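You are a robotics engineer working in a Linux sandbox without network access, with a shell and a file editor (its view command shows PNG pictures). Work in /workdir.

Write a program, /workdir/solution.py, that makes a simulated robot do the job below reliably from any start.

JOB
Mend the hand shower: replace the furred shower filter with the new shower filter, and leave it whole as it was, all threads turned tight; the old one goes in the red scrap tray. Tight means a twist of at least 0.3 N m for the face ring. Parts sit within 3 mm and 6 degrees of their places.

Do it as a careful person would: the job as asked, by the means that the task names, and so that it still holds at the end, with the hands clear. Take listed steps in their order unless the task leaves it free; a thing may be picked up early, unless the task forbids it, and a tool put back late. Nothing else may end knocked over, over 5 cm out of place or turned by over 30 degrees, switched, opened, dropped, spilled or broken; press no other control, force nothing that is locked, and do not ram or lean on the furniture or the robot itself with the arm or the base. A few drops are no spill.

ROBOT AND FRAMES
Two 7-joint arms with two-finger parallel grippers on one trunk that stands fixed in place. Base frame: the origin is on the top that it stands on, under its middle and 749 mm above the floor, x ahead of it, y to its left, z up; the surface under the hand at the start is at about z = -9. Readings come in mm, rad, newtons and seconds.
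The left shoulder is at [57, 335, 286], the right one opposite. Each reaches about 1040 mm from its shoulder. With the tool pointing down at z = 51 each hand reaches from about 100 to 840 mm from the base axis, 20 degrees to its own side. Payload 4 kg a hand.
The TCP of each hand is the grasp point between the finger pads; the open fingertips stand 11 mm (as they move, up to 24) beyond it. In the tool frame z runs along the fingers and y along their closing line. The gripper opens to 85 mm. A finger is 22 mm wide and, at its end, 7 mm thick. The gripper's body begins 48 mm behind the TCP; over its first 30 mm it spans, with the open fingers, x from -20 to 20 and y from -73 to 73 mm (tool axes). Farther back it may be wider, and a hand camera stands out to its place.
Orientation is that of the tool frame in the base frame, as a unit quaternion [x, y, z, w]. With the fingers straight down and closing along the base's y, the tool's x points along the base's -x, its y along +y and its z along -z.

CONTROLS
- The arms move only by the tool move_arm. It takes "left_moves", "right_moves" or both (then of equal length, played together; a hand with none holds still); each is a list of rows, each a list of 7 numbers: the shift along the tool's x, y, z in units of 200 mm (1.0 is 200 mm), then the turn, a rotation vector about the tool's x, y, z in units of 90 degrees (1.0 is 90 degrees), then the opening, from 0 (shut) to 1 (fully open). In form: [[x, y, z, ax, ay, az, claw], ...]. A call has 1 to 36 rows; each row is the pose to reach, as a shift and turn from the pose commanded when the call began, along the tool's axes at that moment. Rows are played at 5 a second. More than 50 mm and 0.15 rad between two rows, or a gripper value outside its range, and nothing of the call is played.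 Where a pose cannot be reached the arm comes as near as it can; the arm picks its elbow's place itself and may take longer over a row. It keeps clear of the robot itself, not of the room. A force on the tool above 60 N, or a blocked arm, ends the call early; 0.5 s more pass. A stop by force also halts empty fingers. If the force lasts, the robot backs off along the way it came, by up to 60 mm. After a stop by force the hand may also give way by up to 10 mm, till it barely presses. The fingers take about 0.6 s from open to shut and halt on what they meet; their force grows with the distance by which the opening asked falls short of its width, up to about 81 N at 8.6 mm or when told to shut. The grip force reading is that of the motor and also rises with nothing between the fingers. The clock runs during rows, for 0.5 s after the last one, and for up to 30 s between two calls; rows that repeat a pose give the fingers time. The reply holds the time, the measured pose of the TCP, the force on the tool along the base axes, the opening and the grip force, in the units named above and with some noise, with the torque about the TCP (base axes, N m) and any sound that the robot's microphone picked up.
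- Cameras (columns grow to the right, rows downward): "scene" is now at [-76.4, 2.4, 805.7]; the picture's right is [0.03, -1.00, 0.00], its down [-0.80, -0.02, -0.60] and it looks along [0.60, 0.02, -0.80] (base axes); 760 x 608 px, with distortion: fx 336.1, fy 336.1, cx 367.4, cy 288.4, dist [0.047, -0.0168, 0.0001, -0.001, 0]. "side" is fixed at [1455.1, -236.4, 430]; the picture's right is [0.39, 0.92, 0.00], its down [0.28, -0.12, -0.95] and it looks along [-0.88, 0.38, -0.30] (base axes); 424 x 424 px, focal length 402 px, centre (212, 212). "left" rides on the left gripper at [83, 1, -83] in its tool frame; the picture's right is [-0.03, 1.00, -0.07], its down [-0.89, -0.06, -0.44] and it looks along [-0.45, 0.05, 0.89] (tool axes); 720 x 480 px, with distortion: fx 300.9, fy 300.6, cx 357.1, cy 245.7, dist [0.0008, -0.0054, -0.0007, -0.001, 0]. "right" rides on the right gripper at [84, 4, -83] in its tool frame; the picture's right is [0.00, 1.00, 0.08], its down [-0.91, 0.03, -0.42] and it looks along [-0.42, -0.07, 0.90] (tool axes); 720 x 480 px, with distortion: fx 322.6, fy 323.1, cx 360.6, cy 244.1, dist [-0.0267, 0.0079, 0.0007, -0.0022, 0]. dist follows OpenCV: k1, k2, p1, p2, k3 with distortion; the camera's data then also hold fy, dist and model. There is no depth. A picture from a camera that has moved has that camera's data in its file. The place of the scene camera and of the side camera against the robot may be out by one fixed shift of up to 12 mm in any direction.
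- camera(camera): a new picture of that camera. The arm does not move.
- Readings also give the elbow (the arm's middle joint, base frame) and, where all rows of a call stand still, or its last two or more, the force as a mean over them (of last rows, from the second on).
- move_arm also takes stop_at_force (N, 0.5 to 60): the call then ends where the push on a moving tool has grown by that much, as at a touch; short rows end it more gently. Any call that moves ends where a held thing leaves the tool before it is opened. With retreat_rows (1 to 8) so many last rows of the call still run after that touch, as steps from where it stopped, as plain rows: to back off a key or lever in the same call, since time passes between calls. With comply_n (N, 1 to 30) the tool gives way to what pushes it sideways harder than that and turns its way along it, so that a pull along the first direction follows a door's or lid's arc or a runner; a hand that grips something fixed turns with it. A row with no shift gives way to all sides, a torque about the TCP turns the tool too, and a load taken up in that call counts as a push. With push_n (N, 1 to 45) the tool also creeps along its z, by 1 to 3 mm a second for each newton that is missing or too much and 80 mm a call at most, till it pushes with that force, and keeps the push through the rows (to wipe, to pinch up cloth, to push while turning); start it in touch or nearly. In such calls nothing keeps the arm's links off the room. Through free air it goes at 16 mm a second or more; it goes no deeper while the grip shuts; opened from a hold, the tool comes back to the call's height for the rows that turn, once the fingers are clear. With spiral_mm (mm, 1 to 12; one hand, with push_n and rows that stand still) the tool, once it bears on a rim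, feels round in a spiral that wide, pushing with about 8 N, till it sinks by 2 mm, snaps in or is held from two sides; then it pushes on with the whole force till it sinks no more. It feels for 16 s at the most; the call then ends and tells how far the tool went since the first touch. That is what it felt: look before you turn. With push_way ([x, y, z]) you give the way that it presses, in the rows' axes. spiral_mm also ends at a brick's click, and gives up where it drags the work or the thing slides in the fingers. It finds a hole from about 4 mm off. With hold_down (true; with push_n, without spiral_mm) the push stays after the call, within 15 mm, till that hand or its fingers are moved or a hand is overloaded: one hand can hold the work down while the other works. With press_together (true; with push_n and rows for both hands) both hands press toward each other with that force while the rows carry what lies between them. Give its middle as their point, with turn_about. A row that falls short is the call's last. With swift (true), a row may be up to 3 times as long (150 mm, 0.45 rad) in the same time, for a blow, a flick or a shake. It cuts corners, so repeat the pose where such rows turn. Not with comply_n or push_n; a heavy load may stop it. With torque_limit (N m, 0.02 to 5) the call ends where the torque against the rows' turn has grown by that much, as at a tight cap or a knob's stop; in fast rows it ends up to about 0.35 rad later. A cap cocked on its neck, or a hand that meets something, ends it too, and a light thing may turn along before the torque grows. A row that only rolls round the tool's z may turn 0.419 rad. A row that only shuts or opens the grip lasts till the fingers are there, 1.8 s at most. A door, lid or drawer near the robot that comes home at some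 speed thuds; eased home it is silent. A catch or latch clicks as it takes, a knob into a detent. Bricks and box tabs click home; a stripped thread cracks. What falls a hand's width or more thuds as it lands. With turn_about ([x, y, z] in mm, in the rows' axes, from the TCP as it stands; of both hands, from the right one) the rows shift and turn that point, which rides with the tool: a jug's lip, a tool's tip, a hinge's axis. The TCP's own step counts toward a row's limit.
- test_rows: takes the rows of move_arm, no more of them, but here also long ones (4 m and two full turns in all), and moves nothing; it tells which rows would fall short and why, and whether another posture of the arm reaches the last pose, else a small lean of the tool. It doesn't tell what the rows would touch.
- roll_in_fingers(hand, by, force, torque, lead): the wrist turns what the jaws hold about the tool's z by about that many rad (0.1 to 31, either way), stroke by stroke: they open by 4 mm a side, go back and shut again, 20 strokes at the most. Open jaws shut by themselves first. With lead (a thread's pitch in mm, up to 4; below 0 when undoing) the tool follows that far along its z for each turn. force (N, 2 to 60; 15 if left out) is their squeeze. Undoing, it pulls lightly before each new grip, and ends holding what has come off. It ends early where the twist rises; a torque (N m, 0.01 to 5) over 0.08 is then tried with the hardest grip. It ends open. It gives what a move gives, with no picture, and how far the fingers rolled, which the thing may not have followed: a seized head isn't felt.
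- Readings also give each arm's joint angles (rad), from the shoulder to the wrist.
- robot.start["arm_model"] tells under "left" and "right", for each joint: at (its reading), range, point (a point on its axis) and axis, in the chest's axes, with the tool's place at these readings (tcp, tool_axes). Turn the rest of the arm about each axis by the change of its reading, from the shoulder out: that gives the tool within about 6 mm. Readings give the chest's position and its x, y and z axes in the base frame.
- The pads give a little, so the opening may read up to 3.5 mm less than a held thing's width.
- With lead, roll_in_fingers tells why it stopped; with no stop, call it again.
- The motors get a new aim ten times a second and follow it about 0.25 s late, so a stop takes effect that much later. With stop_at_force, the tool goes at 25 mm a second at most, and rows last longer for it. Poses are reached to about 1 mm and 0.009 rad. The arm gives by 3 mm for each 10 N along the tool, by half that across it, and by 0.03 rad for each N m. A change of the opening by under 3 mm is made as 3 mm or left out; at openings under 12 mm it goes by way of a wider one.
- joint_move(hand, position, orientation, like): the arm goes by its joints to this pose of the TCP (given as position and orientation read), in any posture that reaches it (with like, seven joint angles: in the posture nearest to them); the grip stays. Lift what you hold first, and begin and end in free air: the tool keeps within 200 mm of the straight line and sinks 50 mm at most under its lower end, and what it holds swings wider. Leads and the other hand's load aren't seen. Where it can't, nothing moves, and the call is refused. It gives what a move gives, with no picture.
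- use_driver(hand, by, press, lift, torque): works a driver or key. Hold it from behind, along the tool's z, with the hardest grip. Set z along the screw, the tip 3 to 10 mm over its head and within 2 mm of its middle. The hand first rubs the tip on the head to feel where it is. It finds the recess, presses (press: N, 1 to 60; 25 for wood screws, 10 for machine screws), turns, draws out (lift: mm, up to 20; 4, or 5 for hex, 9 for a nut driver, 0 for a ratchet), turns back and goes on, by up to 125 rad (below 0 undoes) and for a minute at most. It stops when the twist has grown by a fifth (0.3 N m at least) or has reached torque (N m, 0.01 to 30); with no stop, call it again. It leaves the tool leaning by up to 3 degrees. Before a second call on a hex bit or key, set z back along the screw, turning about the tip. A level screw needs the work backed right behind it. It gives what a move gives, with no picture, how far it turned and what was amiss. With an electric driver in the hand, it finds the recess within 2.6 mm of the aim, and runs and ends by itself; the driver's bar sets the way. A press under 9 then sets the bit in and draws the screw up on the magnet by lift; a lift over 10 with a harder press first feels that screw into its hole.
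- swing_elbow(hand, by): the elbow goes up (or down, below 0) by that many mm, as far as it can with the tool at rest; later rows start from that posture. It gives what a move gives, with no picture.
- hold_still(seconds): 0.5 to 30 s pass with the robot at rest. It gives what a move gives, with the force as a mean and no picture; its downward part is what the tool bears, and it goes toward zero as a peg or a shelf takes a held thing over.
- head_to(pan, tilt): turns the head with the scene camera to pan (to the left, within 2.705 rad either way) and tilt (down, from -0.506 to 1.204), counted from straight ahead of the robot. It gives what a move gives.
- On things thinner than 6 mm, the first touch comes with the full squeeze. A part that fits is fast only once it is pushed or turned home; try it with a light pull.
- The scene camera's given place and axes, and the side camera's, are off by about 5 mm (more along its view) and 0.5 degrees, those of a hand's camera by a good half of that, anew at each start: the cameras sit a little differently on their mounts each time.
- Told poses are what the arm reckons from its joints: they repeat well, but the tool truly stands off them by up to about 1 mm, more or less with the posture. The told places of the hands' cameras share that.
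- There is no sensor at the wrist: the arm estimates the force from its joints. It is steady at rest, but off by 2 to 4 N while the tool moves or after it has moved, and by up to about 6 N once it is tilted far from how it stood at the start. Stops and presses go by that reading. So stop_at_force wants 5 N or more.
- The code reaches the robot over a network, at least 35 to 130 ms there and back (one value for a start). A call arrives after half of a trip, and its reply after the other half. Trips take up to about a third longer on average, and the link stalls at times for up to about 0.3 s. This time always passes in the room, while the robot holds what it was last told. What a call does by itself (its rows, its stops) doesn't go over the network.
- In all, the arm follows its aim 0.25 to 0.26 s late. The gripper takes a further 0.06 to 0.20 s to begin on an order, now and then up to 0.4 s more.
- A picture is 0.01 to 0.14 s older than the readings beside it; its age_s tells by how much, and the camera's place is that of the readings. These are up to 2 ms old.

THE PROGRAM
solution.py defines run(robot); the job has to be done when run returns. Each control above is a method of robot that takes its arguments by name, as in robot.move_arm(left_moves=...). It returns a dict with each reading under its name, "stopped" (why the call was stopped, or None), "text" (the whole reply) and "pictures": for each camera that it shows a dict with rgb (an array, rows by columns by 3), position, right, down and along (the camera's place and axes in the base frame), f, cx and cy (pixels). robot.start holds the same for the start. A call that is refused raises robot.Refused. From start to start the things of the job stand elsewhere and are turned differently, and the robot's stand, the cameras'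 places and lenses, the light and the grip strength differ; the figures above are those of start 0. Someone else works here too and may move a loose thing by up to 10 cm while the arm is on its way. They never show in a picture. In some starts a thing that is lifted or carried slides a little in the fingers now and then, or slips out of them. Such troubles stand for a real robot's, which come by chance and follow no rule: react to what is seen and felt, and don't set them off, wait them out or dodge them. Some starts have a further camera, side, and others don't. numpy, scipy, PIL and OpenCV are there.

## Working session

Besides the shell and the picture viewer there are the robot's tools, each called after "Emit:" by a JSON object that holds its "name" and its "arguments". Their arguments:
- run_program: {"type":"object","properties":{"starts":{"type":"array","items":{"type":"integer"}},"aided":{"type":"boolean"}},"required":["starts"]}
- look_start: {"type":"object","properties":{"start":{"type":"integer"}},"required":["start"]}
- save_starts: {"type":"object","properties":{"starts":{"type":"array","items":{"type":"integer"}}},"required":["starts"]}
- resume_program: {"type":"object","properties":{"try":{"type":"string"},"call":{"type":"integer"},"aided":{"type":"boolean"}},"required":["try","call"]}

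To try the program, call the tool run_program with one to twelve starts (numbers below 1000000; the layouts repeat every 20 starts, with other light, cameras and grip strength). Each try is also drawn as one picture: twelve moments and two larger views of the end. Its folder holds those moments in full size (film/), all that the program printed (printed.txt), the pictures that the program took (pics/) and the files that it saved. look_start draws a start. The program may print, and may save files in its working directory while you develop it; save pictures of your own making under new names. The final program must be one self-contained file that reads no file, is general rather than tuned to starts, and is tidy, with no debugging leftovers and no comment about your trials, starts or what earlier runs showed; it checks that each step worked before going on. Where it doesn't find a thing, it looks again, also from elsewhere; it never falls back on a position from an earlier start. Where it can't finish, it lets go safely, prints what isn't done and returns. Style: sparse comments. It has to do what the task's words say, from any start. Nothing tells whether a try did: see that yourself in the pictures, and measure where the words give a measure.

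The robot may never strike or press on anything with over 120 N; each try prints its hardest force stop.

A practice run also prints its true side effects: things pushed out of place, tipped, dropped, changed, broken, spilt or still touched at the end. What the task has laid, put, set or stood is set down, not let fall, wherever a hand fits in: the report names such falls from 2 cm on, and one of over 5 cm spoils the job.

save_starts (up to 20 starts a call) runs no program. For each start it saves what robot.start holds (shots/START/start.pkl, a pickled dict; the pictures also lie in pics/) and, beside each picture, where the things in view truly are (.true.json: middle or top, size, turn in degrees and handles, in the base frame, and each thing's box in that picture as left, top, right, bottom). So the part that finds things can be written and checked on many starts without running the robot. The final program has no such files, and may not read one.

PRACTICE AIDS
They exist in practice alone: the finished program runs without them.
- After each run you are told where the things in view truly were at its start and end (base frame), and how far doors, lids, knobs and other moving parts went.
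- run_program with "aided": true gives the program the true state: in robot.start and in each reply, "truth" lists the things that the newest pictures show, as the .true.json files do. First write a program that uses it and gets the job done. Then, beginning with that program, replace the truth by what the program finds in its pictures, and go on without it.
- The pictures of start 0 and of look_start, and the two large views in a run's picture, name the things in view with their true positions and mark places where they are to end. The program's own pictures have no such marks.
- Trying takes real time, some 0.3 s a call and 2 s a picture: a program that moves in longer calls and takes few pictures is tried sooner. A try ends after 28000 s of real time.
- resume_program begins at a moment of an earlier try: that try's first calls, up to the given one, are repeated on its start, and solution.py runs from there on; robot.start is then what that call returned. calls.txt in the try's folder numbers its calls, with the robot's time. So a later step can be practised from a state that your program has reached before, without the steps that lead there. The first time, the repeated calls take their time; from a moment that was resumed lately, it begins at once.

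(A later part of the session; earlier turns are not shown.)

```bash
cd /workdir; python3 -c "
import json,pickle
for i in range(20):
    s=pickle.load(open(f'shots/{i}/start.pkl','rb'))
    print('---',i,s['left_position'],s['right_position'],list(s['pictures']))
    seen={}
    for c in ['scene','left','right','side']:
        t=json.load(open(f'shots/{i}/pics/000_{c}.true.json'))
        for o in (t if isinstance(t,list) else t.get('things',t)):
            seen.setdefault(o['name'],o)
    for n,o in seen.items(): print('  ',{k:v for k,v in o.items() if k!='box'})
"
```

```text
--- 0 [474.2, 265.3, 308.9] [495.4, -222.7, 310.1] ['scene', 'right', 'left', 'side']
   {'name': 'new shower filter', 'centre': [373.0, 60.0, 9.0], 'size': [27.0, 27.0, 20.0], 'yaw': 153.0, 'tilt': 0, 'foot_top_z': [-2.0, 19.0]}
   {'name': 'spray face', 'centre': [515.0, 8.0, 49.0], 'size': [47.0, 46.0, 16.0], 'yaw': 7.0, 'tilt': 0, 'foot_top_z': [41.0, 57.0]}
   {'name': 'face ring', 'centre': [515.0, 8.0, 41.0], 'size': [54.0, 54.0, 16.0], 'yaw': 7.0, 'tilt': 0, 'foot_top_z': [33.0, 49.0]}
   {'name': 'red scrap tray', 'top': [736.0, 142.0, 3.0], 'size': [98.0, 78.0], 'yaw': -30.0}
   {'name': 'bin liner roll', 'centre': [448.0, 354.0, 76.0], 'size': [50.0, 50.0, 170.0], 'yaw': 131.0, 'tilt': 0, 'foot_top_z': [-9.0, 161.0]}
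   {'name': 'hand shower body', 'centre': [586.0, 17.0, 25.0], 'size': [197.0, 54.0, 32.0], 'yaw': 7.0, 'tilt': 0, 'foot_top_z': [10.0, 41.0]}
   {'name': 'shower repair board', 'centre': [538.0, 48.0, 12.0], 'size': [743.0, 307.0, 43.0], 'yaw': 7.0, 'tilt': 0, 'foot_top_z': [-9.0, 34.0]}
   {'name': 'shampoo dispenser bottle', 'centre': [234.0, -332.0, 56.0], 'size': [49.0, 49.0, 130.0], 'yaw': -19.0, 'tilt': 0, 'foot_top_z': [-9.0, 121.0]}
   {'name': 'hand shower leaflet', 'centre': [814.0, 365.0, 124.0], 'size': [420.0, 193.0, 265.0], 'yaw': 9.0, 'tilt': 0, 'foot_top_z': [-9.0, 256.0]}
--- 1 [429.2, 457.2, 347.3] [374.2, 35.4, 328.1] ['scene', 'right', 'left', 'side']
   {'name': 'new shower filter', 'centre': [473.0, 272.0, 19.0], 'size': [29.0, 29.0, 22.0], 'yaw': -133.0, 'tilt': 0, 'foot_top_z': [8.0, 30.0]}
   {'name': 'spray face', 'centre': [331.0, 182.0, 62.0], 'size': [50.0, 48.0, 17.0], 'yaw': -122.0, 'tilt': 0, 'foot_top_z': [53.0, 70.0]}
   {'name': 'face ring', 'centre': [331.0, 182.0, 53.0], 'size': [57.0, 57.0, 17.0], 'yaw': -122.0, 'tilt': 0, 'foot_top_z': [45.0, 62.0]}
   {'name': 'red scrap tray', 'top': [275.0, -106.0, 12.0], 'size': [108.0, 87.0], 'yaw': 154.0}
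   {'name': 'hand shower body', 'centre': [291.0, 117.0, 36.0], 'size': [209.0, 57.0, 33.0], 'yaw': -122.0, 'tilt': 0, 'foot_top_z': [20.0, 53.0]}
   {'name': 'shower repair board', 'centre': [349.0, 136.0, 23.0], 'size': [788.0, 325.0, 45.0], 'yaw': -122.0, 'tilt': 0, 'foot_top_z': [0.0, 45.0]}
   {'name': 'sparkling water bottle', 'centre': [641.0, 52.0, 100.0], 'size': [62.0, 62.0, 200.0], 'yaw': -127.0, 'tilt': 0, 'foot_top_z': [0.0, 200.0]}
   {'name': 'hand shower leaflet', 'centre': [458.0, -241.0, 133.0], 'size': [420.0, 193.0, 265.0], 'yaw': -119.0, 'tilt': 0, 'foot_top_z': [0.0, 265.0]}
--- 2 [413.0, 202.5, 286.4] [497.8, -218.8, 270.9] ['scene', 'right', 'left', 'side']
   {'name': 'new shower filter', 'centre': [382.0, 33.0, 11.0], 'size': [28.0, 28.0, 21.0], 'yaw': 72.0, 'tilt': 0, 'foot_top_z': [0.0, 21.0]}
   {'name': 'spray face', 'centre': [485.0, -27.0, 52.0], 'size': [47.0, 46.0, 16.0], 'yaw': 0.0, 'tilt': 0, 'foot_top_z': [44.0, 60.0]}
   {'name': 'face ring', 'centre': [485.0, -27.0, 44.0], 'size': [55.0, 55.0, 16.0], 'yaw': 0.0, 'tilt': 0, 'foot_top_z': [36.0, 52.0]}
   {'name': 'red scrap tray', 'top': [713.0, 63.0, 4.0], 'size': [106.0, 79.0], 'yaw': 122.0}
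   {'name': 'tonic bottle', 'centre': [441.0, 284.0, 68.0], 'size': [50.0, 50.0, 150.0], 'yaw': 127.0, 'tilt': 0, 'foot_top_z': [-7.0, 143.0]}
   {'name': 'hand shower body', 'centre': [558.0, -27.0, 28.0], 'size': [200.0, 55.0, 32.0], 'yaw': 0.0, 'tilt': 0, 'foot_top_z': [12.0, 44.0]}
   {'name': 'shower repair board', 'centre': [513.0, 11.0, 15.0], 'size': [754.0, 311.0, 43.0], 'yaw': 0.0, 'tilt': 0, 'foot_top_z': [-7.0, 36.0]}
--- 3 [394.6, 236.4, 339.8] [435.0, -149.9, 340.0] ['scene', 'right', 'left', 'side']
   {'name': 'new shower filter', 'centre': [506.0, 139.0, 17.0], 'size': [28.0, 28.0, 21.0], 'yaw': -141.0, 'tilt': 0, 'foot_top_z': [7.0, 28.0]}
   {'name': 'spray face', 'centre': [514.0, 55.0, 58.0], 'size': [47.0, 46.0, 16.0], 'yaw': 14.0, 'tilt': 0, 'foot_top_z': [50.0, 67.0]}
   {'name': 'face ring', 'centre': [514.0, 55.0, 50.0], 'size': [55.0, 55.0, 16.0], 'yaw': 14.0, 'tilt': 0, 'foot_top_z': [42.0, 58.0]}
   {'name': 'red scrap tray', 'top': [721.0, 187.0, 11.0], 'size': [106.0, 82.0], 'yaw': -69.0}
   {'name': 'hand shower body', 'centre': [584.0, 72.0, 34.0], 'size': [200.0, 55.0, 32.0], 'yaw': 14.0, 'tilt': 0, 'foot_top_z': [18.0, 50.0]}
   {'name': 'shower repair board', 'centre': [532.0, 98.0, 21.0], 'size': [754.0, 311.0, 43.0], 'yaw': 14.0, 'tilt': 0, 'foot_top_z': [-1.0, 43.0]}
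   {'name': 'china tooth beaker', 'centre': [692.0, -154.0, 44.0], 'size': [70.0, 68.0, 90.0], 'yaw': 14.0, 'tilt': 0, 'foot_top_z': [-1.0, 89.0]}
--- 4 [418.9, 190.0, 310.0] [482.2, -250.6, 337.6] ['scene', 'right', 'left', 'side']
   {'name': 'new shower filter', 'centre': [467.0, 46.0, 13.0], 'size': [28.0, 28.0, 21.0], 'yaw': 131.0, 'tilt': 0, 'foot_top_z': [3.0, 23.0]}
   {'name': 'spray face', 'centre': [548.0, -49.0, 54.0], 'size': [47.0, 46.0, 16.0], 'yaw': -2.0, 'tilt': 0, 'foot_top_z': [46.0, 62.0]}
   {'name': 'face ring', 'centre': [548.0, -49.0, 46.0], 'size': [54.0, 54.0, 16.0], 'yaw': -2.0, 'tilt': 0, 'foot_top_z': [38.0, 53.0]}
   {'name': 'red scrap tray', 'top': [778.0, 25.0, 6.0], 'size': [100.0, 88.0], 'yaw': 90.0}
   {'name': 'hand shower body', 'centre': [620.0, -52.0, 30.0], 'size': [198.0, 54.0, 32.0], 'yaw': -2.0, 'tilt': 0, 'foot_top_z': [14.0, 46.0]}
   {'name': 'shower repair board', 'centre': [578.0, -13.0, 17.0], 'size': [748.0, 309.0, 43.0], 'yaw': -2.0, 'tilt': 0, 'foot_top_z': [-5.0, 38.0]}
--- 5 [439.6, 132.2, 313.3] [416.5, -195.9, 262.5] ['scene', 'right', 'left', 'side']
   {'name': 'new shower filter', 'centre': [475.0, 69.0, 15.0], 'size': [28.0, 28.0, 21.0], 'yaw': 144.0, 'tilt': 0, 'foot_top_z': [4.0, 25.0]}
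   {'name': 'spray face', 'centre': [535.0, -49.0, 57.0], 'size': [48.0, 47.0, 17.0], 'yaw': 3.0, 'tilt': 0, 'foot_top_z': [48.0, 65.0]}
   {'name': 'face ring', 'centre': [535.0, -49.0, 48.0], 'size': [56.0, 56.0, 16.0], 'yaw': 3.0, 'tilt': 0, 'foot_top_z': [40.0, 56.0]}
   {'name': 'red scrap tray', 'top': [770.0, 35.0, 8.0], 'size': [103.0, 78.0], 'yaw': 18.0}
   {'name': 'shampoo dispenser bottle', 'centre': [454.0, 277.0, 62.0], 'size': [49.0, 49.0, 131.0], 'yaw': -162.0, 'tilt': 0, 'foot_top_z': [-4.0, 128.0]}
   {'name': 'hand shower body', 'centre': [609.0, -46.0, 32.0], 'size': [204.0, 56.0, 33.0], 'yaw': 3.0, 'tilt': 0, 'foot_top_z': [16.0, 48.0]}
   {'name': 'shower repair board', 'centre': [562.0, -9.0, 19.0], 'size': [768.0, 317.0, 44.0], 'yaw': 3.0, 'tilt': 0, 'foot_top_z': [-4.0, 41.0]}
--- 6 [364.2, 94.4, 353.2] [461.0, -288.0, 315.1] ['scene', 'right', 'left', 'side']
   {'name': 'new shower filter', 'centre': [304.0, -11.0, 15.0], 'size': [29.0, 29.0, 22.0], 'yaw': 150.0, 'tilt': 0, 'foot_top_z': [5.0, 26.0]}
   {'name': 'spray face', 'centre': [460.0, -50.0, 59.0], 'size': [50.0, 49.0, 17.0], 'yaw': -7.0, 'tilt': 0, 'foot_top_z': [50.0, 67.0]}
   {'name': 'face ring', 'centre': [460.0, -50.0, 50.0], 'size': [57.0, 57.0, 17.0], 'yaw': -7.0, 'tilt': 0, 'foot_top_z': [42.0, 59.0]}
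   {'name': 'red scrap tray', 'top': [752.0, 15.0, 9.0], 'size': [96.0, 78.0], 'yaw': 74.0}
   {'name': 'bin liner roll', 'centre': [229.0, 302.0, 82.0], 'size': [50.0, 50.0, 170.0], 'yaw': 171.0, 'tilt': 0, 'foot_top_z': [-3.0, 167.0]}
   {'name': 'hand shower body', 'centre': [536.0, -59.0, 33.0], 'size': [210.0, 57.0, 34.0], 'yaw': -7.0, 'tilt': 0, 'foot_top_z': [16.0, 50.0]}
   {'name': 'shower repair board', 'centre': [494.0, -14.0, 19.0], 'size': [793.0, 327.0, 46.0], 'yaw': -7.0, 'tilt': 0, 'foot_top_z': [-3.0, 42.0]}
   {'name': 'china tooth beaker', 'centre': [491.0, 283.0, 42.0], 'size': [70.0, 68.0, 90.0], 'yaw': 124.0, 'tilt': 0, 'foot_top_z': [-3.0, 87.0]}
--- 7 [444.6, 119.0, 316.8] [425.2, -174.7, 360.0] ['scene', 'right', 'left', 'side']
   {'name': 'new shower filter', 'centre': [311.0, 46.0, 9.0], 'size': [28.0, 28.0, 20.0], 'yaw': -134.0, 'tilt': 0, 'foot_top_z': [-2.0, 19.0]}
   {'name': 'spray face', 'centre': [471.0, -60.0, 49.0], 'size': [47.0, 46.0, 16.0], 'yaw': -4.0, 'tilt': 0, 'foot_top_z': [41.0, 57.0]}
   {'name': 'face ring', 'centre': [471.0, -60.0, 41.0], 'size': [54.0, 54.0, 16.0], 'yaw': -4.0, 'tilt': 0, 'foot_top_z': [33.0, 49.0]}
   {'name': 'red scrap tray', 'top': [712.0, 0.0, 2.0], 'size': [97.0, 86.0], 'yaw': 38.0}
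   {'name': 'tonic bottle', 'centre': [532.0, 287.0, 66.0], 'size': [50.0, 50.0, 150.0], 'yaw': 30.0, 'tilt': 0, 'foot_top_z': [-9.0, 141.0]}
   {'name': 'hand shower body', 'centre': [543.0, -66.0, 25.0], 'size': [197.0, 54.0, 32.0], 'yaw': -4.0, 'tilt': 0, 'foot_top_z': [10.0, 41.0]}
   {'name': 'shower repair board', 'centre': [502.0, -26.0, 12.0], 'size': [744.0, 307.0, 43.0], 'yaw': -4.0, 'tilt': 0, 'foot_top_z': [-9.0, 34.0]}
--- 8 [495.7, 407.0, 288.2] [375.5, 21.1, 323.1] ['scene', 'right', 'left', 'side']
   {'name': 'new shower filter', 'centre': [486.0, 209.0, 11.0], 'size': [29.0, 29.0, 22.0], 'yaw': 43.0, 'tilt': 0, 'foot_top_z': [0.0, 21.0]}
   {'name': 'spray face', 'centre': [336.0, 196.0, 54.0], 'size': [50.0, 48.0, 17.0], 'yaw': -122.0, 'tilt': 0, 'foot_top_z': [45.0, 62.0]}
   {'name': 'face ring', 'centre': [336.0, 196.0, 45.0], 'size': [57.0, 57.0, 17.0], 'yaw': -122.0, 'tilt': 0, 'foot_top_z': [37.0, 53.0]}
   {'name': 'red scrap tray', 'top': [292.0, -99.0, 4.0], 'size': [103.0, 90.0], 'yaw': 88.0}
   {'name': 'hand shower body', 'centre': [296.0, 131.0, 28.0], 'size': [209.0, 57.0, 33.0], 'yaw': -122.0, 'tilt': 0, 'foot_top_z': [12.0, 45.0]}
   {'name': 'shower repair board', 'centre': [354.0, 150.0, 15.0], 'size': [787.0, 325.0, 45.0], 'yaw': -122.0, 'tilt': 0, 'foot_top_z': [-8.0, 37.0]}
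   {'name': 'hand shower leaflet', 'centre': [462.0, -245.0, 125.0], 'size': [420.0, 193.0, 265.0], 'yaw': -123.0, 'tilt': 0, 'foot_top_z': [-8.0, 257.0]}
   {'name': 'lotion dispenser bottle', 'centre': [663.0, 26.0, 53.0], 'size': [46.0, 46.0, 123.0], 'yaw': 36.0, 'tilt': 0, 'foot_top_z': [-8.0, 114.0]}
--- 9 [445.0, 116.1, 297.3] [477.1, -259.9, 336.8] ['scene', 'right', 'left', 'side']
   {'name': 'new shower filter', 'centre': [442.0, 55.0, 15.0], 'size': [28.0, 28.0, 21.0], 'yaw': 155.0, 'tilt': 0, 'foot_top_z': [5.0, 26.0]}
   {'name': 'spray face', 'centre': [508.0, -66.0, 56.0], 'size': [47.0, 46.0, 16.0], 'yaw': -8.0, 'tilt': 0, 'foot_top_z': [48.0, 65.0]}
   {'name': 'face ring', 'centre': [508.0, -66.0, 48.0], 'size': [55.0, 55.0, 16.0], 'yaw': -8.0, 'tilt': 0, 'foot_top_z': [40.0, 56.0]}
   {'name': 'red scrap tray', 'top': [756.0, -33.0, 9.0], 'size': [101.0, 79.0], 'yaw': -48.0}
   {'name': 'china tooth beaker', 'centre': [500.0, 268.0, 42.0], 'size': [70.0, 68.0, 90.0], 'yaw': 146.0, 'tilt': 0, 'foot_top_z': [-3.0, 87.0]}
   {'name': 'hand shower body', 'centre': [580.0, -76.0, 32.0], 'size': [200.0, 55.0, 32.0], 'yaw': -8.0, 'tilt': 0, 'foot_top_z': [16.0, 48.0]}
   {'name': 'shower repair board', 'centre': [541.0, -33.0, 19.0], 'size': [754.0, 311.0, 43.0], 'yaw': -8.0, 'tilt': 0, 'foot_top_z': [-3.0, 41.0]}
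   {'name': 'hand shower leaflet', 'centre': [826.0, 207.0, 130.0], 'size': [420.0, 193.0, 265.0], 'yaw': -6.0, 'tilt': 0, 'foot_top_z': [-3.0, 263.0]}
--- 10 [451.9, 302.9, 328.2] [426.9, -170.9, 299.4] ['scene', 'right', 'left', 'side']
   {'name': 'new shower filter', 'centre': [387.0, 66.0, 11.0], 'size': [29.0, 29.0, 22.0], 'yaw': 70.0, 'tilt': 0, 'foot_top_z': [0.0, 21.0]}
   {'name': 'spray face', 'centre': [516.0, 26.0, 54.0], 'size': [50.0, 49.0, 17.0], 'yaw': 11.0, 'tilt': 0, 'foot_top_z': [45.0, 62.0]}
   {'name': 'face ring', 'centre': [516.0, 26.0, 45.0], 'size': [57.0, 57.0, 17.0], 'yaw': 11.0, 'tilt': 0, 'foot_top_z': [37.0, 54.0]}
   {'name': 'red scrap tray', 'top': [742.0, 182.0, 4.0], 'size': [110.0, 78.0], 'yaw': -25.0}
   {'name': 'hand shower body', 'centre': [591.0, 40.0, 28.0], 'size': [210.0, 57.0, 34.0], 'yaw': 11.0, 'tilt': 0, 'foot_top_z': [12.0, 45.0]}
   {'name': 'shower repair board', 'centre': [538.0, 70.0, 14.0], 'size': [791.0, 326.0, 45.0], 'yaw': 11.0, 'tilt': 0, 'foot_top_z': [-8.0, 37.0]}
   {'name': 'hand shower leaflet', 'centre': [768.0, 399.0, 124.0], 'size': [420.0, 193.0, 265.0], 'yaw': 12.0, 'tilt': 0, 'foot_top_z': [-8.0, 257.0]}
--- 11 [434.3, 327.2, 307.9] [452.6, -81.3, 278.4] ['scene', 'right', 'left', 'side']
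   {'name': 'new shower filter', 'centre': [438.0, 131.0, 11.0], 'size': [27.0, 27.0, 20.0], 'yaw': 41.0, 'tilt': 0, 'foot_top_z': [1.0, 21.0]}
   {'name': 'spray face', 'centre': [448.0, 62.0, 51.0], 'size': [47.0, 46.0, 16.0], 'yaw': 8.0, 'tilt': 0, 'foot_top_z': [43.0, 59.0]}
   {'name': 'face ring', 'centre': [448.0, 62.0, 43.0], 'size': [54.0, 54.0, 16.0], 'yaw': 8.0, 'tilt': 0, 'foot_top_z': [35.0, 51.0]}
   {'name': 'red scrap tray', 'top': [675.0, 163.0, 5.0], 'size': [96.0, 88.0], 'yaw': 67.0}
   {'name': 'hand shower body', 'centre': [518.0, 72.0, 27.0], 'size': [196.0, 54.0, 31.0], 'yaw': 8.0, 'tilt': 0, 'foot_top_z': [12.0, 43.0]}
   {'name': 'shower repair board', 'centre': [470.0, 102.0, 15.0], 'size': [741.0, 306.0, 43.0], 'yaw': 8.0, 'tilt': 0, 'foot_top_z': [-7.0, 36.0]}
   {'name': 'hand shower leaflet', 'centre': [734.0, 436.0, 126.0], 'size': [420.0, 193.0, 265.0], 'yaw': 7.0, 'tilt': 0, 'foot_top_z': [-7.0, 259.0]}
--- 12 [381.8, 257.6, 346.8] [439.6, -135.4, 274.5] ['scene', 'right', 'left', 'side']
   {'name': 'new shower filter', 'centre': [502.0, 130.0, 11.0], 'size': [29.0, 29.0, 22.0], 'yaw': -32.0, 'tilt': 0, 'foot_top_z': [0.0, 22.0]}
   {'name': 'spray face', 'centre': [550.0, 42.0, 54.0], 'size': [50.0, 48.0, 17.0], 'yaw': 8.0, 'tilt': 0, 'foot_top_z': [46.0, 63.0]}
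   {'name': 'face ring', 'centre': [550.0, 42.0, 46.0], 'size': [57.0, 57.0, 17.0], 'yaw': 8.0, 'tilt': 0, 'foot_top_z': [37.0, 54.0]}
   {'name': 'red scrap tray', 'top': [785.0, 179.0, 4.0], 'size': [111.0, 86.0], 'yaw': -6.0}
   {'name': 'hand shower body', 'centre': [626.0, 52.0, 29.0], 'size': [209.0, 57.0, 34.0], 'yaw': 8.0, 'tilt': 0, 'foot_top_z': [12.0, 46.0]}
   {'name': 'shower repair board', 'centre': [574.0, 85.0, 15.0], 'size': [790.0, 326.0, 45.0], 'yaw': 8.0, 'tilt': 0, 'foot_top_z': [-7.0, 38.0]}
--- 13 [439.2, 136.7, 322.7] [394.0, -237.1, 363.9] ['scene', 'right', 'left', 'side']
   {'name': 'new shower filter', 'centre': [389.0, 11.0, 16.0], 'size': [29.0, 29.0, 21.0], 'yaw': 79.0, 'tilt': 0, 'foot_top_z': [5.0, 26.0]}
   {'name': 'spray face', 'centre': [473.0, -95.0, 58.0], 'size': [49.0, 48.0, 17.0], 'yaw': -12.0, 'tilt': 0, 'foot_top_z': [50.0, 67.0]}
   {'name': 'face ring', 'centre': [473.0, -95.0, 50.0], 'size': [56.0, 56.0, 17.0], 'yaw': -12.0, 'tilt': 0, 'foot_top_z': [42.0, 58.0]}
   {'name': 'red scrap tray', 'top': [748.0, -92.0, 9.0], 'size': [106.0, 86.0], 'yaw': -133.0}
   {'name': 'china tooth beaker', 'centre': [519.0, 237.0, 42.0], 'size': [70.0, 68.0, 90.0], 'yaw': -31.0, 'tilt': 0, 'foot_top_z': [-3.0, 87.0]}
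   {'name': 'hand shower body', 'centre': [546.0, -111.0, 33.0], 'size': [206.0, 56.0, 33.0], 'yaw': -12.0, 'tilt': 0, 'foot_top_z': [17.0, 50.0]}
   {'name': 'shower repair board', 'centre': [509.0, -63.0, 20.0], 'size': [778.0, 321.0, 45.0], 'yaw': -12.0, 'tilt': 0, 'foot_top_z': [-3.0, 42.0]}
--- 14 [456.0, 60.7, 369.1] [376.5, -264.3, 352.6] ['scene', 'right', 'left', 'side']
   {'name': 'new shower filter', 'centre': [461.0, -57.0, 12.0], 'size': [29.0, 29.0, 22.0], 'yaw': 145.0, 'tilt': 0, 'foot_top_z': [1.0, 23.0]}
   {'name': 'spray face', 'centre': [502.0, -156.0, 55.0], 'size': [50.0, 48.0, 17.0], 'yaw': -11.0, 'tilt': 0, 'foot_top_z': [46.0, 63.0]}
   {'name': 'face ring', 'centre': [502.0, -156.0, 46.0], 'size': [57.0, 57.0, 17.0], 'yaw': -11.0, 'tilt': 0, 'foot_top_z': [38.0, 54.0]}
   {'name': 'red scrap tray', 'top': [789.0, -126.0, 5.0], 'size': [104.0, 78.0], 'yaw': 75.0}
   {'name': 'shampoo dispenser bottle', 'centre': [574.0, 160.0, 58.0], 'size': [49.0, 49.0, 130.0], 'yaw': -21.0, 'tilt': 0, 'foot_top_z': [-7.0, 123.0]}
   {'name': 'wrapped toilet roll', 'centre': [459.0, -428.0, 43.0], 'size': [110.0, 110.0, 100.0], 'yaw': -27.0, 'tilt': 0, 'foot_top_z': [-7.0, 93.0]}
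   {'name': 'hand shower body', 'centre': [576.0, -170.0, 29.0], 'size': [208.0, 57.0, 33.0], 'yaw': -11.0, 'tilt': 0, 'foot_top_z': [13.0, 46.0]}
   {'name': 'shower repair board', 'centre': [538.0, -123.0, 16.0], 'size': [786.0, 324.0, 45.0], 'yaw': -11.0, 'tilt': 0, 'foot_top_z': [-7.0, 38.0]}
--- 15 [496.5, 220.6, 264.6] [438.2, -142.6, 281.0] ['scene', 'right', 'left', 'side']
   {'name': 'new shower filter', 'centre': [250.0, -21.0, 13.0], 'size': [28.0, 28.0, 21.0], 'yaw': -125.0, 'tilt': 0, 'foot_top_z': [3.0, 23.0]}
   {'name': 'spray face', 'centre': [421.0, 4.0, 54.0], 'size': [47.0, 46.0, 16.0], 'yaw': 11.0, 'tilt': 0, 'foot_top_z': [46.0, 62.0]}
   {'name': 'face ring', 'centre': [421.0, 4.0, 46.0], 'size': [54.0, 54.0, 16.0], 'yaw': 11.0, 'tilt': 0, 'foot_top_z': [38.0, 54.0]}
   {'name': 'red scrap tray', 'top': [634.0, 125.0, 7.0], 'size': [97.0, 91.0], 'yaw': 170.0}
   {'name': 'bin liner roll', 'centre': [326.0, 325.0, 80.0], 'size': [50.0, 50.0, 170.0], 'yaw': 108.0, 'tilt': 0, 'foot_top_z': [-5.0, 165.0]}
   {'name': 'hand shower body', 'centre': [492.0, 17.0, 30.0], 'size': [198.0, 54.0, 32.0], 'yaw': 11.0, 'tilt': 0, 'foot_top_z': [14.0, 46.0]}
   {'name': 'hand shower leaflet', 'centre': [705.0, 383.0, 128.0], 'size': [420.0, 193.0, 265.0], 'yaw': 10.0, 'tilt': 0, 'foot_top_z': [-5.0, 261.0]}
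   {'name': 'shower repair board', 'centre': [442.0, 46.0, 17.0], 'size': [747.0, 308.0, 43.0], 'yaw': 11.0, 'tilt': 0, 'foot_top_z': [-5.0, 38.0]}
--- 16 [461.9, 286.9, 353.3] [364.9, -92.3, 359.9] ['scene', 'right', 'left', 'side']
   {'name': 'new shower filter', 'centre': [345.0, 137.0, 13.0], 'size': [29.0, 29.0, 21.0], 'yaw': 27.0, 'tilt': 0, 'foot_top_z': [2.0, 24.0]}
   {'name': 'spray face', 'centre': [467.0, 89.0, 55.0], 'size': [49.0, 48.0, 17.0], 'yaw': 14.0, 'tilt': 0, 'foot_top_z': [47.0, 64.0]}
   {'name': 'face ring', 'centre': [467.0, 89.0, 47.0], 'size': [56.0, 56.0, 17.0], 'yaw': 14.0, 'tilt': 0, 'foot_top_z': [39.0, 55.0]}
   {'name': 'red scrap tray', 'top': [716.0, 211.0, 6.0], 'size': [109.0, 78.0], 'yaw': -44.0}
   {'name': 'hand shower body', 'centre': [540.0, 107.0, 30.0], 'size': [206.0, 56.0, 33.0], 'yaw': 14.0, 'tilt': 0, 'foot_top_z': [14.0, 47.0]}
   {'name': 'shower repair board', 'centre': [486.0, 134.0, 17.0], 'size': [777.0, 321.0, 45.0], 'yaw': 14.0, 'tilt': 0, 'foot_top_z': [-5.0, 39.0]}
--- 17 [438.2, 137.6, 276.9] [467.5, -277.4, 268.4] ['scene', 'right', 'left', 'side']
   {'name': 'new shower filter', 'centre': [520.0, 23.0, 17.0], 'size': [29.0, 29.0, 21.0], 'yaw': -177.0, 'tilt': 0, 'foot_top_z': [6.0, 27.0]}
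   {'name': 'spray face', 'centre': [521.0, -84.0, 59.0], 'size': [49.0, 47.0, 17.0], 'yaw': -12.0, 'tilt': 0, 'foot_top_z': [50.0, 67.0]}
   {'name': 'face ring', 'centre': [521.0, -84.0, 50.0], 'size': [56.0, 56.0, 16.0], 'yaw': -12.0, 'tilt': 0, 'foot_top_z': [42.0, 59.0]}
   {'name': 'red scrap tray', 'top': [790.0, -31.0, 10.0], 'size': [96.0, 78.0], 'yaw': 177.0}
   {'name': 'sparkling water bottle', 'centre': [553.0, -374.0, 98.0], 'size': [62.0, 62.0, 200.0], 'yaw': -153.0, 'tilt': 0, 'foot_top_z': [-2.0, 198.0]}
   {'name': 'hand shower body', 'centre': [594.0, -100.0, 34.0], 'size': [204.0, 56.0, 33.0], 'yaw': -12.0, 'tilt': 0, 'foot_top_z': [18.0, 50.0]}
   {'name': 'shower repair board', 'centre': [558.0, -52.0, 21.0], 'size': [771.0, 318.0, 44.0], 'yaw': -12.0, 'tilt': 0, 'foot_top_z': [-2.0, 43.0]}
--- 18 [473.4, 266.8, 257.6] [447.8, -102.4, 309.5] ['scene', 'right', 'left', 'side']
   {'name': 'new shower filter', 'centre': [347.0, 74.0, 10.0], 'size': [29.0, 29.0, 21.0], 'yaw': 166.0, 'tilt': 0, 'foot_top_z': [-1.0, 20.0]}
   {'name': 'spray face', 'centre': [443.0, 35.0, 52.0], 'size': [49.0, 47.0, 17.0], 'yaw': 9.0, 'tilt': 0, 'foot_top_z': [44.0, 60.0]}
   {'name': 'face ring', 'centre': [443.0, 35.0, 44.0], 'size': [56.0, 56.0, 16.0], 'yaw': 9.0, 'tilt': 0, 'foot_top_z': [35.0, 52.0]}
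   {'name': 'red scrap tray', 'top': [701.0, 146.0, 3.0], 'size': [113.0, 82.0], 'yaw': -149.0}
   {'name': 'plastic water jug', 'centre': [356.0, 377.0, 51.0], 'size': [121.0, 82.0, 120.0], 'yaw': -5.0, 'tilt': 0, 'foot_top_z': [-9.0, 111.0], 'handles': [[409.0, 373.0, 60.0]]}
   {'name': 'hand shower body', 'centre': [516.0, 47.0, 27.0], 'size': [205.0, 56.0, 33.0], 'yaw': 9.0, 'tilt': 0, 'foot_top_z': [11.0, 44.0]}
   {'name': 'shower repair board', 'centre': [465.0, 77.0, 14.0], 'size': [773.0, 319.0, 44.0], 'yaw': 9.0, 'tilt': 0, 'foot_top_z': [-9.0, 36.0]}
   {'name': 'hand shower leaflet', 'centre': [712.0, 418.0, 124.0], 'size': [420.0, 193.0, 265.0], 'yaw': 9.0, 'tilt': 0, 'foot_top_z': [-9.0, 257.0]}
--- 19 [388.3, 246.2, 347.6] [438.2, -139.5, 283.5] ['scene', 'right', 'left', 'side']
   {'name': 'new shower filter', 'centre': [243.0, 70.0, 12.0], 'size': [29.0, 29.0, 22.0], 'yaw': -160.0, 'tilt': 0, 'foot_top_z': [1.0, 23.0]}
   {'name': 'spray face', 'centre': [441.0, 18.0, 55.0], 'size': [50.0, 49.0, 17.0], 'yaw': 12.0, 'tilt': 0, 'foot_top_z': [47.0, 64.0]}
   {'name': 'face ring', 'centre': [441.0, 18.0, 47.0], 'size': [57.0, 57.0, 17.0], 'yaw': 12.0, 'tilt': 0, 'foot_top_z': [38.0, 55.0]}
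   {'name': 'red scrap tray', 'top': [680.0, 188.0, 5.0], 'size': [111.0, 79.0], 'yaw': -47.0}
   {'name': 'hand shower body', 'centre': [516.0, 34.0, 30.0], 'size': [210.0, 57.0, 34.0], 'yaw': 12.0, 'tilt': 0, 'foot_top_z': [13.0, 47.0]}
   {'name': 'descaler carton', 'centre': [635.0, -240.0, 56.0], 'size': [85.0, 40.0, 125.0], 'yaw': 120.0, 'tilt': 0, 'foot_top_z': [-7.0, 118.0]}
   {'name': 'shower repair board', 'centre': [462.0, 63.0, 16.0], 'size': [792.0, 327.0, 46.0], 'yaw': 12.0, 'tilt': 0, 'foot_top_z': [-7.0, 39.0]}
   {'name': 'hand shower leaflet', 'centre': [659.0, 409.0, 126.0], 'size': [420.0, 193.0, 265.0], 'yaw': 12.0, 'tilt': 0, 'foot_top_z': [-7.0, 259.0]}
```

```bash
cd /workdir; mkdir -p v; python3 -c "
import cv2,numpy as np
ims=[cv2.imread(f'shots/{i}/pics/000_scene.png')[100:480,130:630] for i in range(20)]
for k in range(2):
  sub=ims[k*10:k*10+10]+[np.zeros_like(ims[0])]*2
  cv2.imwrite(f'v/scenes{k}.png',np.vstack([np.hstack(sub[j*4:j*4+4]) for j in range(3)]))
ims=[cv2.imread(f'shots/{i}/pics/000_side.png') for i in range(20)]
cv2.imwrite('v/sides.png',np.vstack([np.hstack(ims[j*4:j*4+4]) for j in range(3)]))
im=cv2.imread('shots/0/pics/000_right.png')[0:400,480:720]
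cv2.imwrite('v/a.png',cv2.resize(im,None,fx=3,fy=3,interpolation=cv2.INTER_CUBIC))
"
```

```text
(no output)
```

View /workdir/v/scenes0.png

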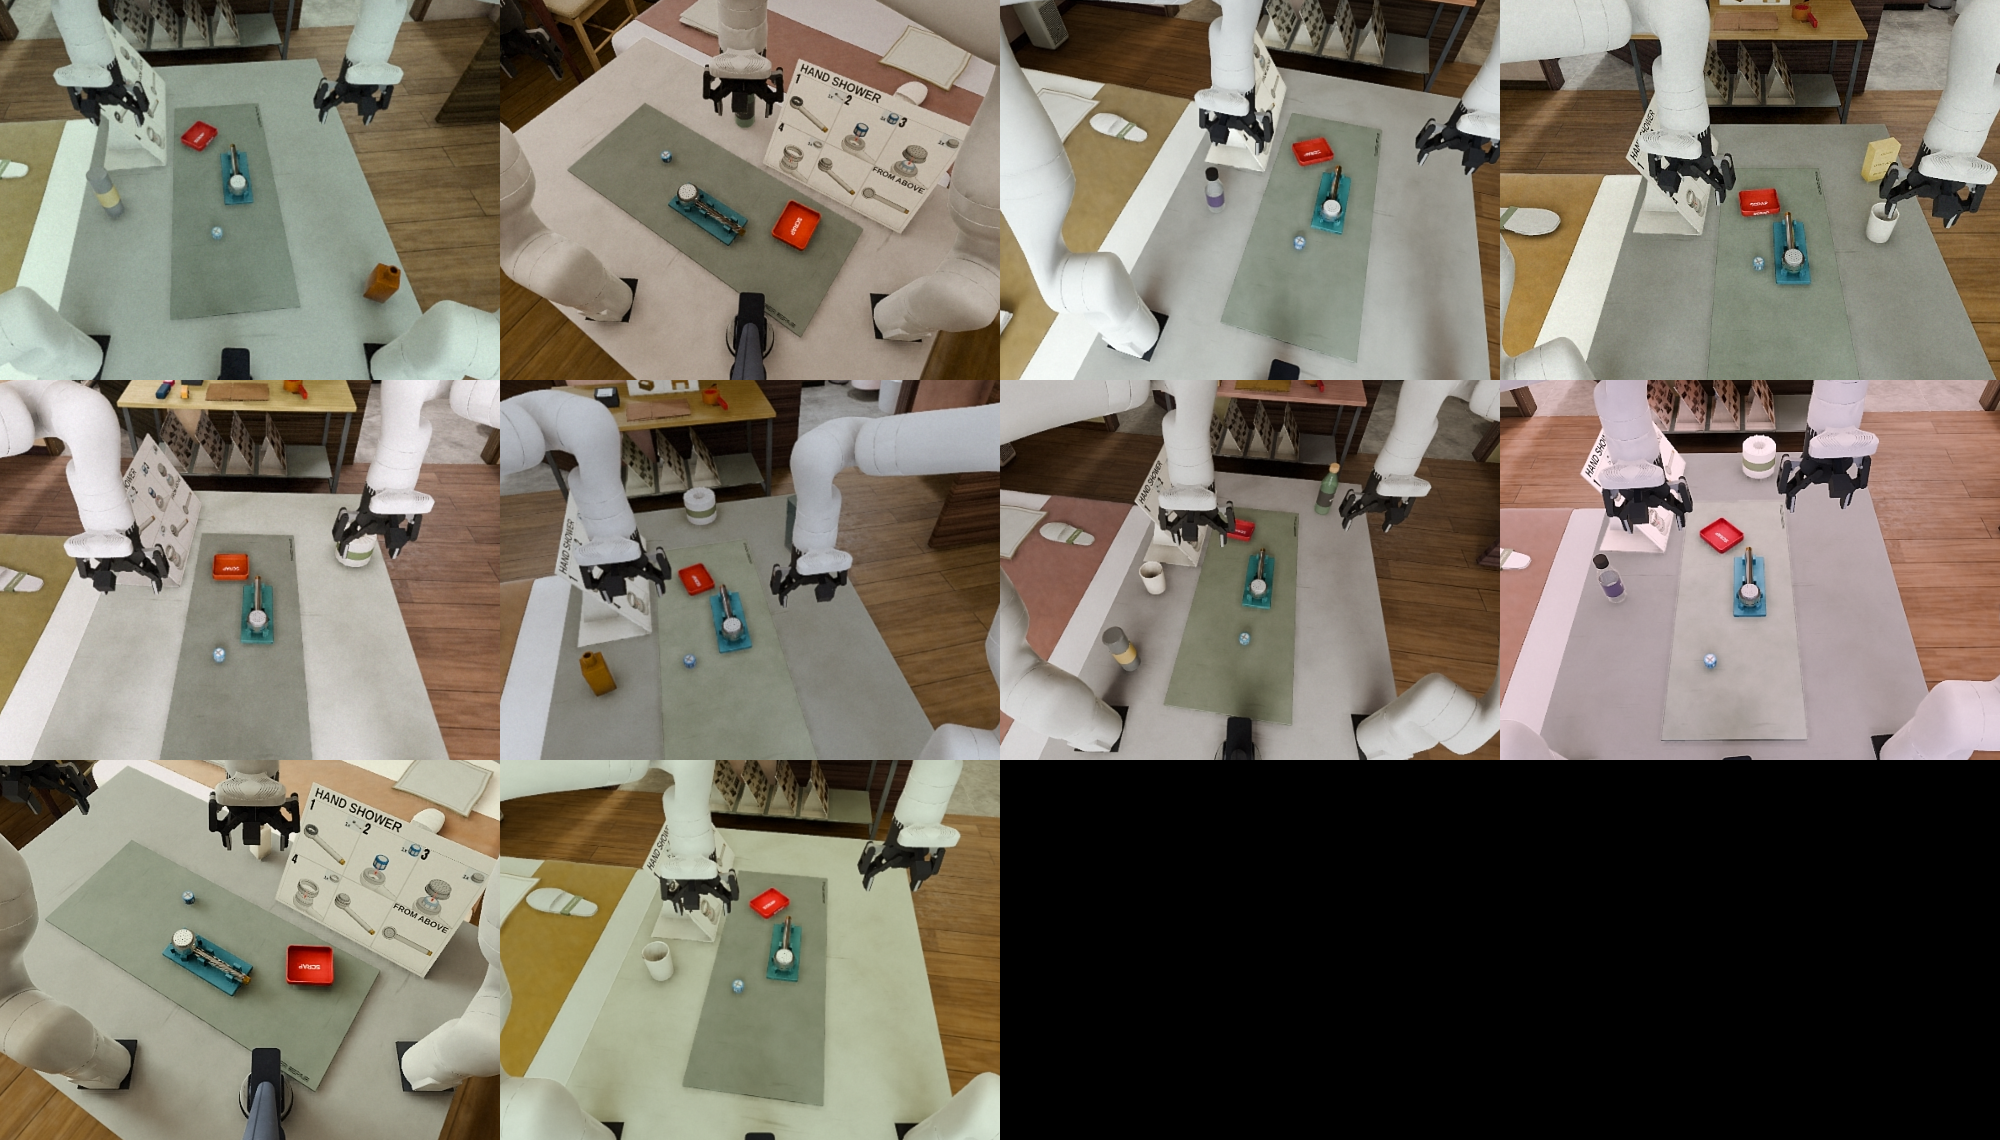

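View /workdir/v/a.png

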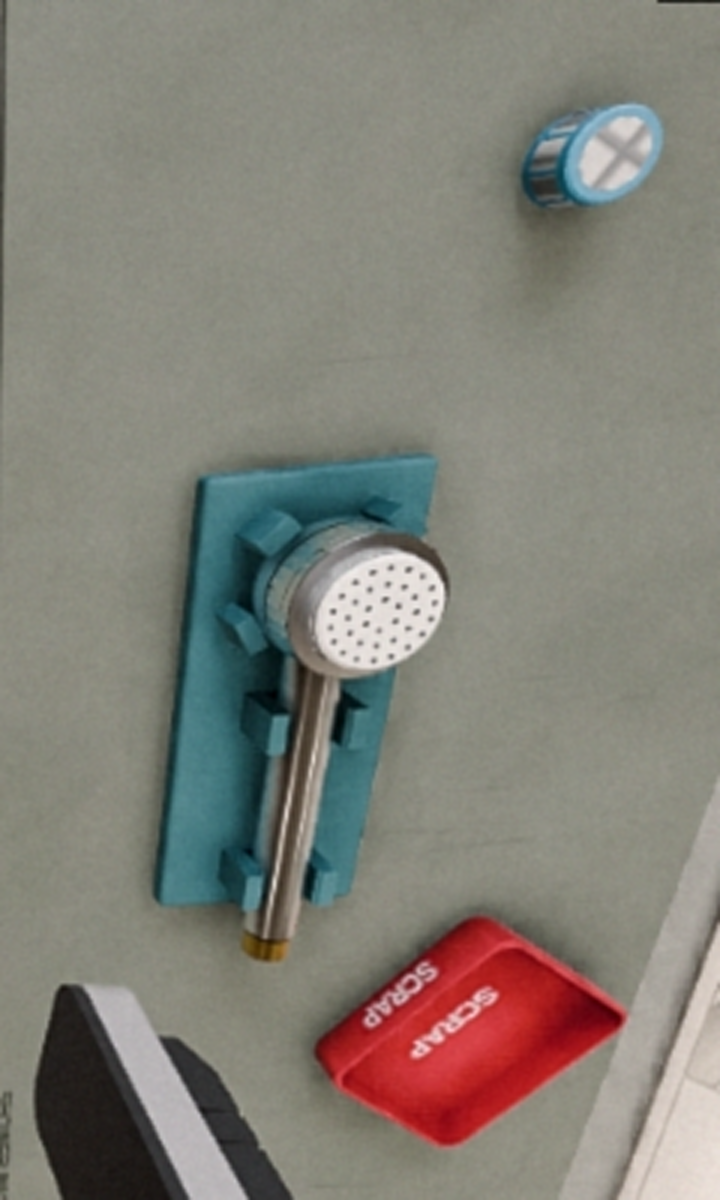

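```bash
cd /workdir; python3 -c "
import cv2,numpy as np
im=cv2.imread('shots/8/pics/000_scene.png')[110:330,390:650]
cv2.imwrite('v/a.png',cv2.resize(im,None,fx=4,fy=4,interpolation=cv2.INTER_CUBIC))
"
```

```text
(no output)
```

View /workdir/v/a.png

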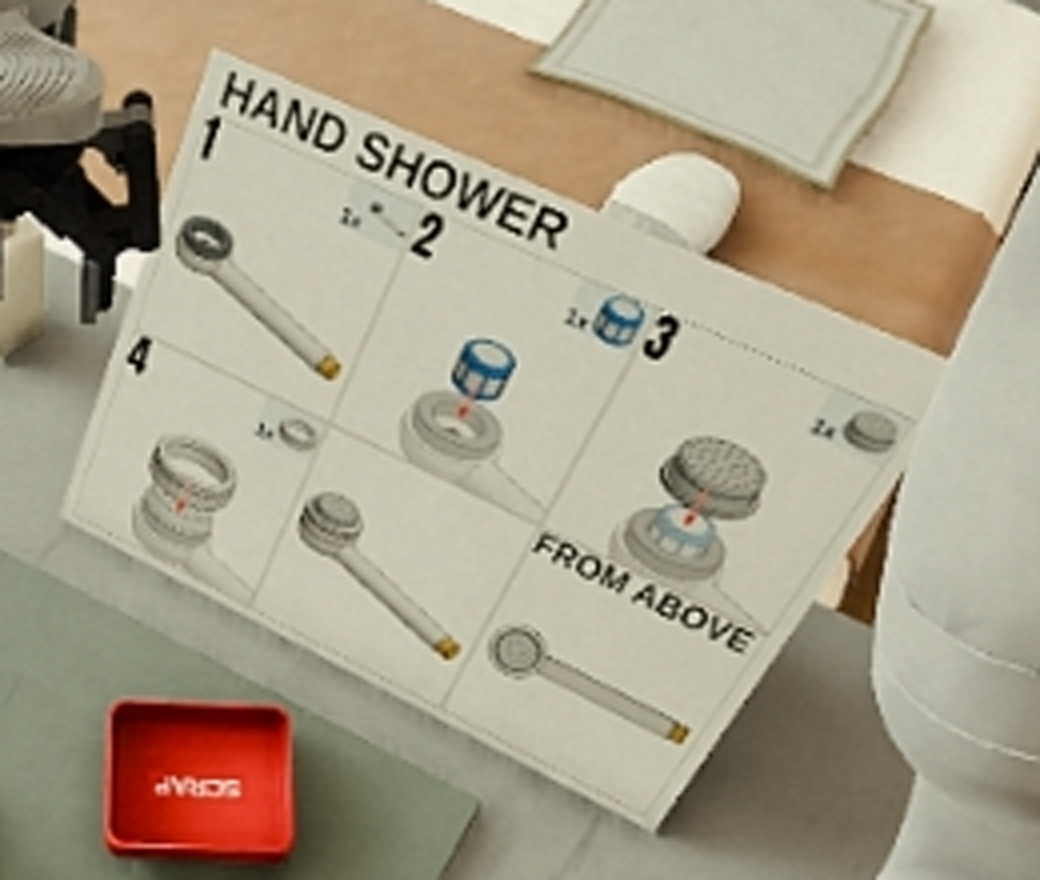

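```bash
cd /workdir; mkdir -p dev; cat > dev/base.py <<'EOF'
import numpy as np, cv2, pickle
from scipy.spatial.transform import Rotation as Rot

DOWN = np.diag([-1.0, 1.0, -1.0])
def Rz(a): return Rot.from_rotvec([0, 0, a]).as_matrix()
def down(yaw=0.0, pitch=0.0):
    return Rz(yaw) @ Rot.from_rotvec([0, pitch, 0]).as_matrix() @ DOWN

class Arm:
    def __init__(s, robot, hand):
        s.robot, s.hand, s.r = robot, hand, robot.start
        s.claw = min(1.0, s.opening / 85)
    @property
    def p(s): return np.array(s.r[s.hand + '_position'], float)
    @property
    def R(s): return Rot.from_quat(s.r[s.hand + '_orientation']).as_matrix()
    @property
    def opening(s): return s.r[s.hand + '_opening']
    @property
    def F(s): return np.array(s.r[s.hand + '_ft_force'])
    def show(s, tag=''):
        r = s.r; h = s.hand
        e = Rot.from_matrix(s.R @ DOWN).as_euler('ZYX', degrees=True).round(1)
        print(tag, 't', r['clock'], 'p', s.p, 'ypr', e, 'F', r[h + '_ft_force'], 'T', r[h + '_wrist_torque'], 'op', s.opening, 'gf', r[h + '_gripper_force'], 'q7', r[h+'_joint angles'][6], 'stop', r['stopped'])
    def rows(s, p, R, claw, step=45., astep=0.14, hold=0):
        d = s.R.T @ (np.asarray(p, float) - s.p)
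        w = Rot.from_matrix(s.R.T @ R).as_rotvec()
        n = max(1, int(np.ceil(max(np.linalg.norm(d) / step, np.linalg.norm(w) / astep))))
        rows = [[*(d * k / n / 200), *(w * k / n / (np.pi / 2)), claw] for k in range(1, n + 1)]
        return [[float(v) for v in r] for r in rows + [rows[-1]] * hold]
    def go(s, p=None, R=None, mm=None, step=45., hold=0, **kw):
        p = s.p if p is None else p; R = s.R if R is None else R
        if mm is not None: s.claw = float(np.clip(mm / 85, 0, 1))
        while True:
            rows = s.rows(p, R, s.claw, step, hold=hold)
            s.r = s.robot.move_arm(**{s.hand + '_moves': rows[:36]}, **kw)
            if len(rows) <= 36 or s.r['stopped']: return s.r
    def grip(s, mm, n=2):
        s.claw = float(np.clip(mm / 85, 0, 1))
        s.r = s.robot.move_arm(**{s.hand + '_moves': [[0, 0, 0, 0, 0, 0, s.claw]] * n})
        return s.r
    def pic(s, cam=None):
        cam = cam or s.hand
        r = s.robot.camera(camera=cam)
        return r
def truth(r, name):
    t = r['truth']
    t = t['things'] if isinstance(t, dict) and 'things' in t else t
    for o in t:
        if o['name'] == name and 'centre' in o: return o
EOF
cat > dev/e1.py <<'EOF'
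def run(robot):
    print(robot.start['truth'])
    a = Arm(robot, 'right')
    ring = truth(robot.start, 'face ring'); c = np.array(ring['centre'])
    nf = np.array(truth(robot.start, 'new shower filter')['centre'])
    r = a.go(c + [0, 0, 120], down()); a.show('above'); print(r['text']); print(list(r), list(r['pictures']))
    r = a.pic(); print(list(r), r['text'])
    a.go(c + [0, 0, 45], down()); a.show('close'); a.pic()
    a.go(c + [40, 0, 70], down(0, 0.4)); a.show('straight'); a.pic()
    a.go(c + [-30, 0, 45], down(0, -0.5)); a.show('oblique'); a.pic()
    a.go(c + [0, -30, 45], down(1.57, -0.7)); a.show('oblique'); a.pic()
    a.go(c + [0, 0, 100], down()); 
    a.go(nf + [0, 0, 100], down()); a.go(nf + [0, 0, 40], down()); a.pic()
    a.go(nf + [0, 0, 100], down())
    a.go(c + [0, 0, 60], down()); a.go(c + [0, 0, 60], down()); a.show('pre')
EOF
cat dev/base.py dev/e1.py > solution.py
```

```text
(no output)
```

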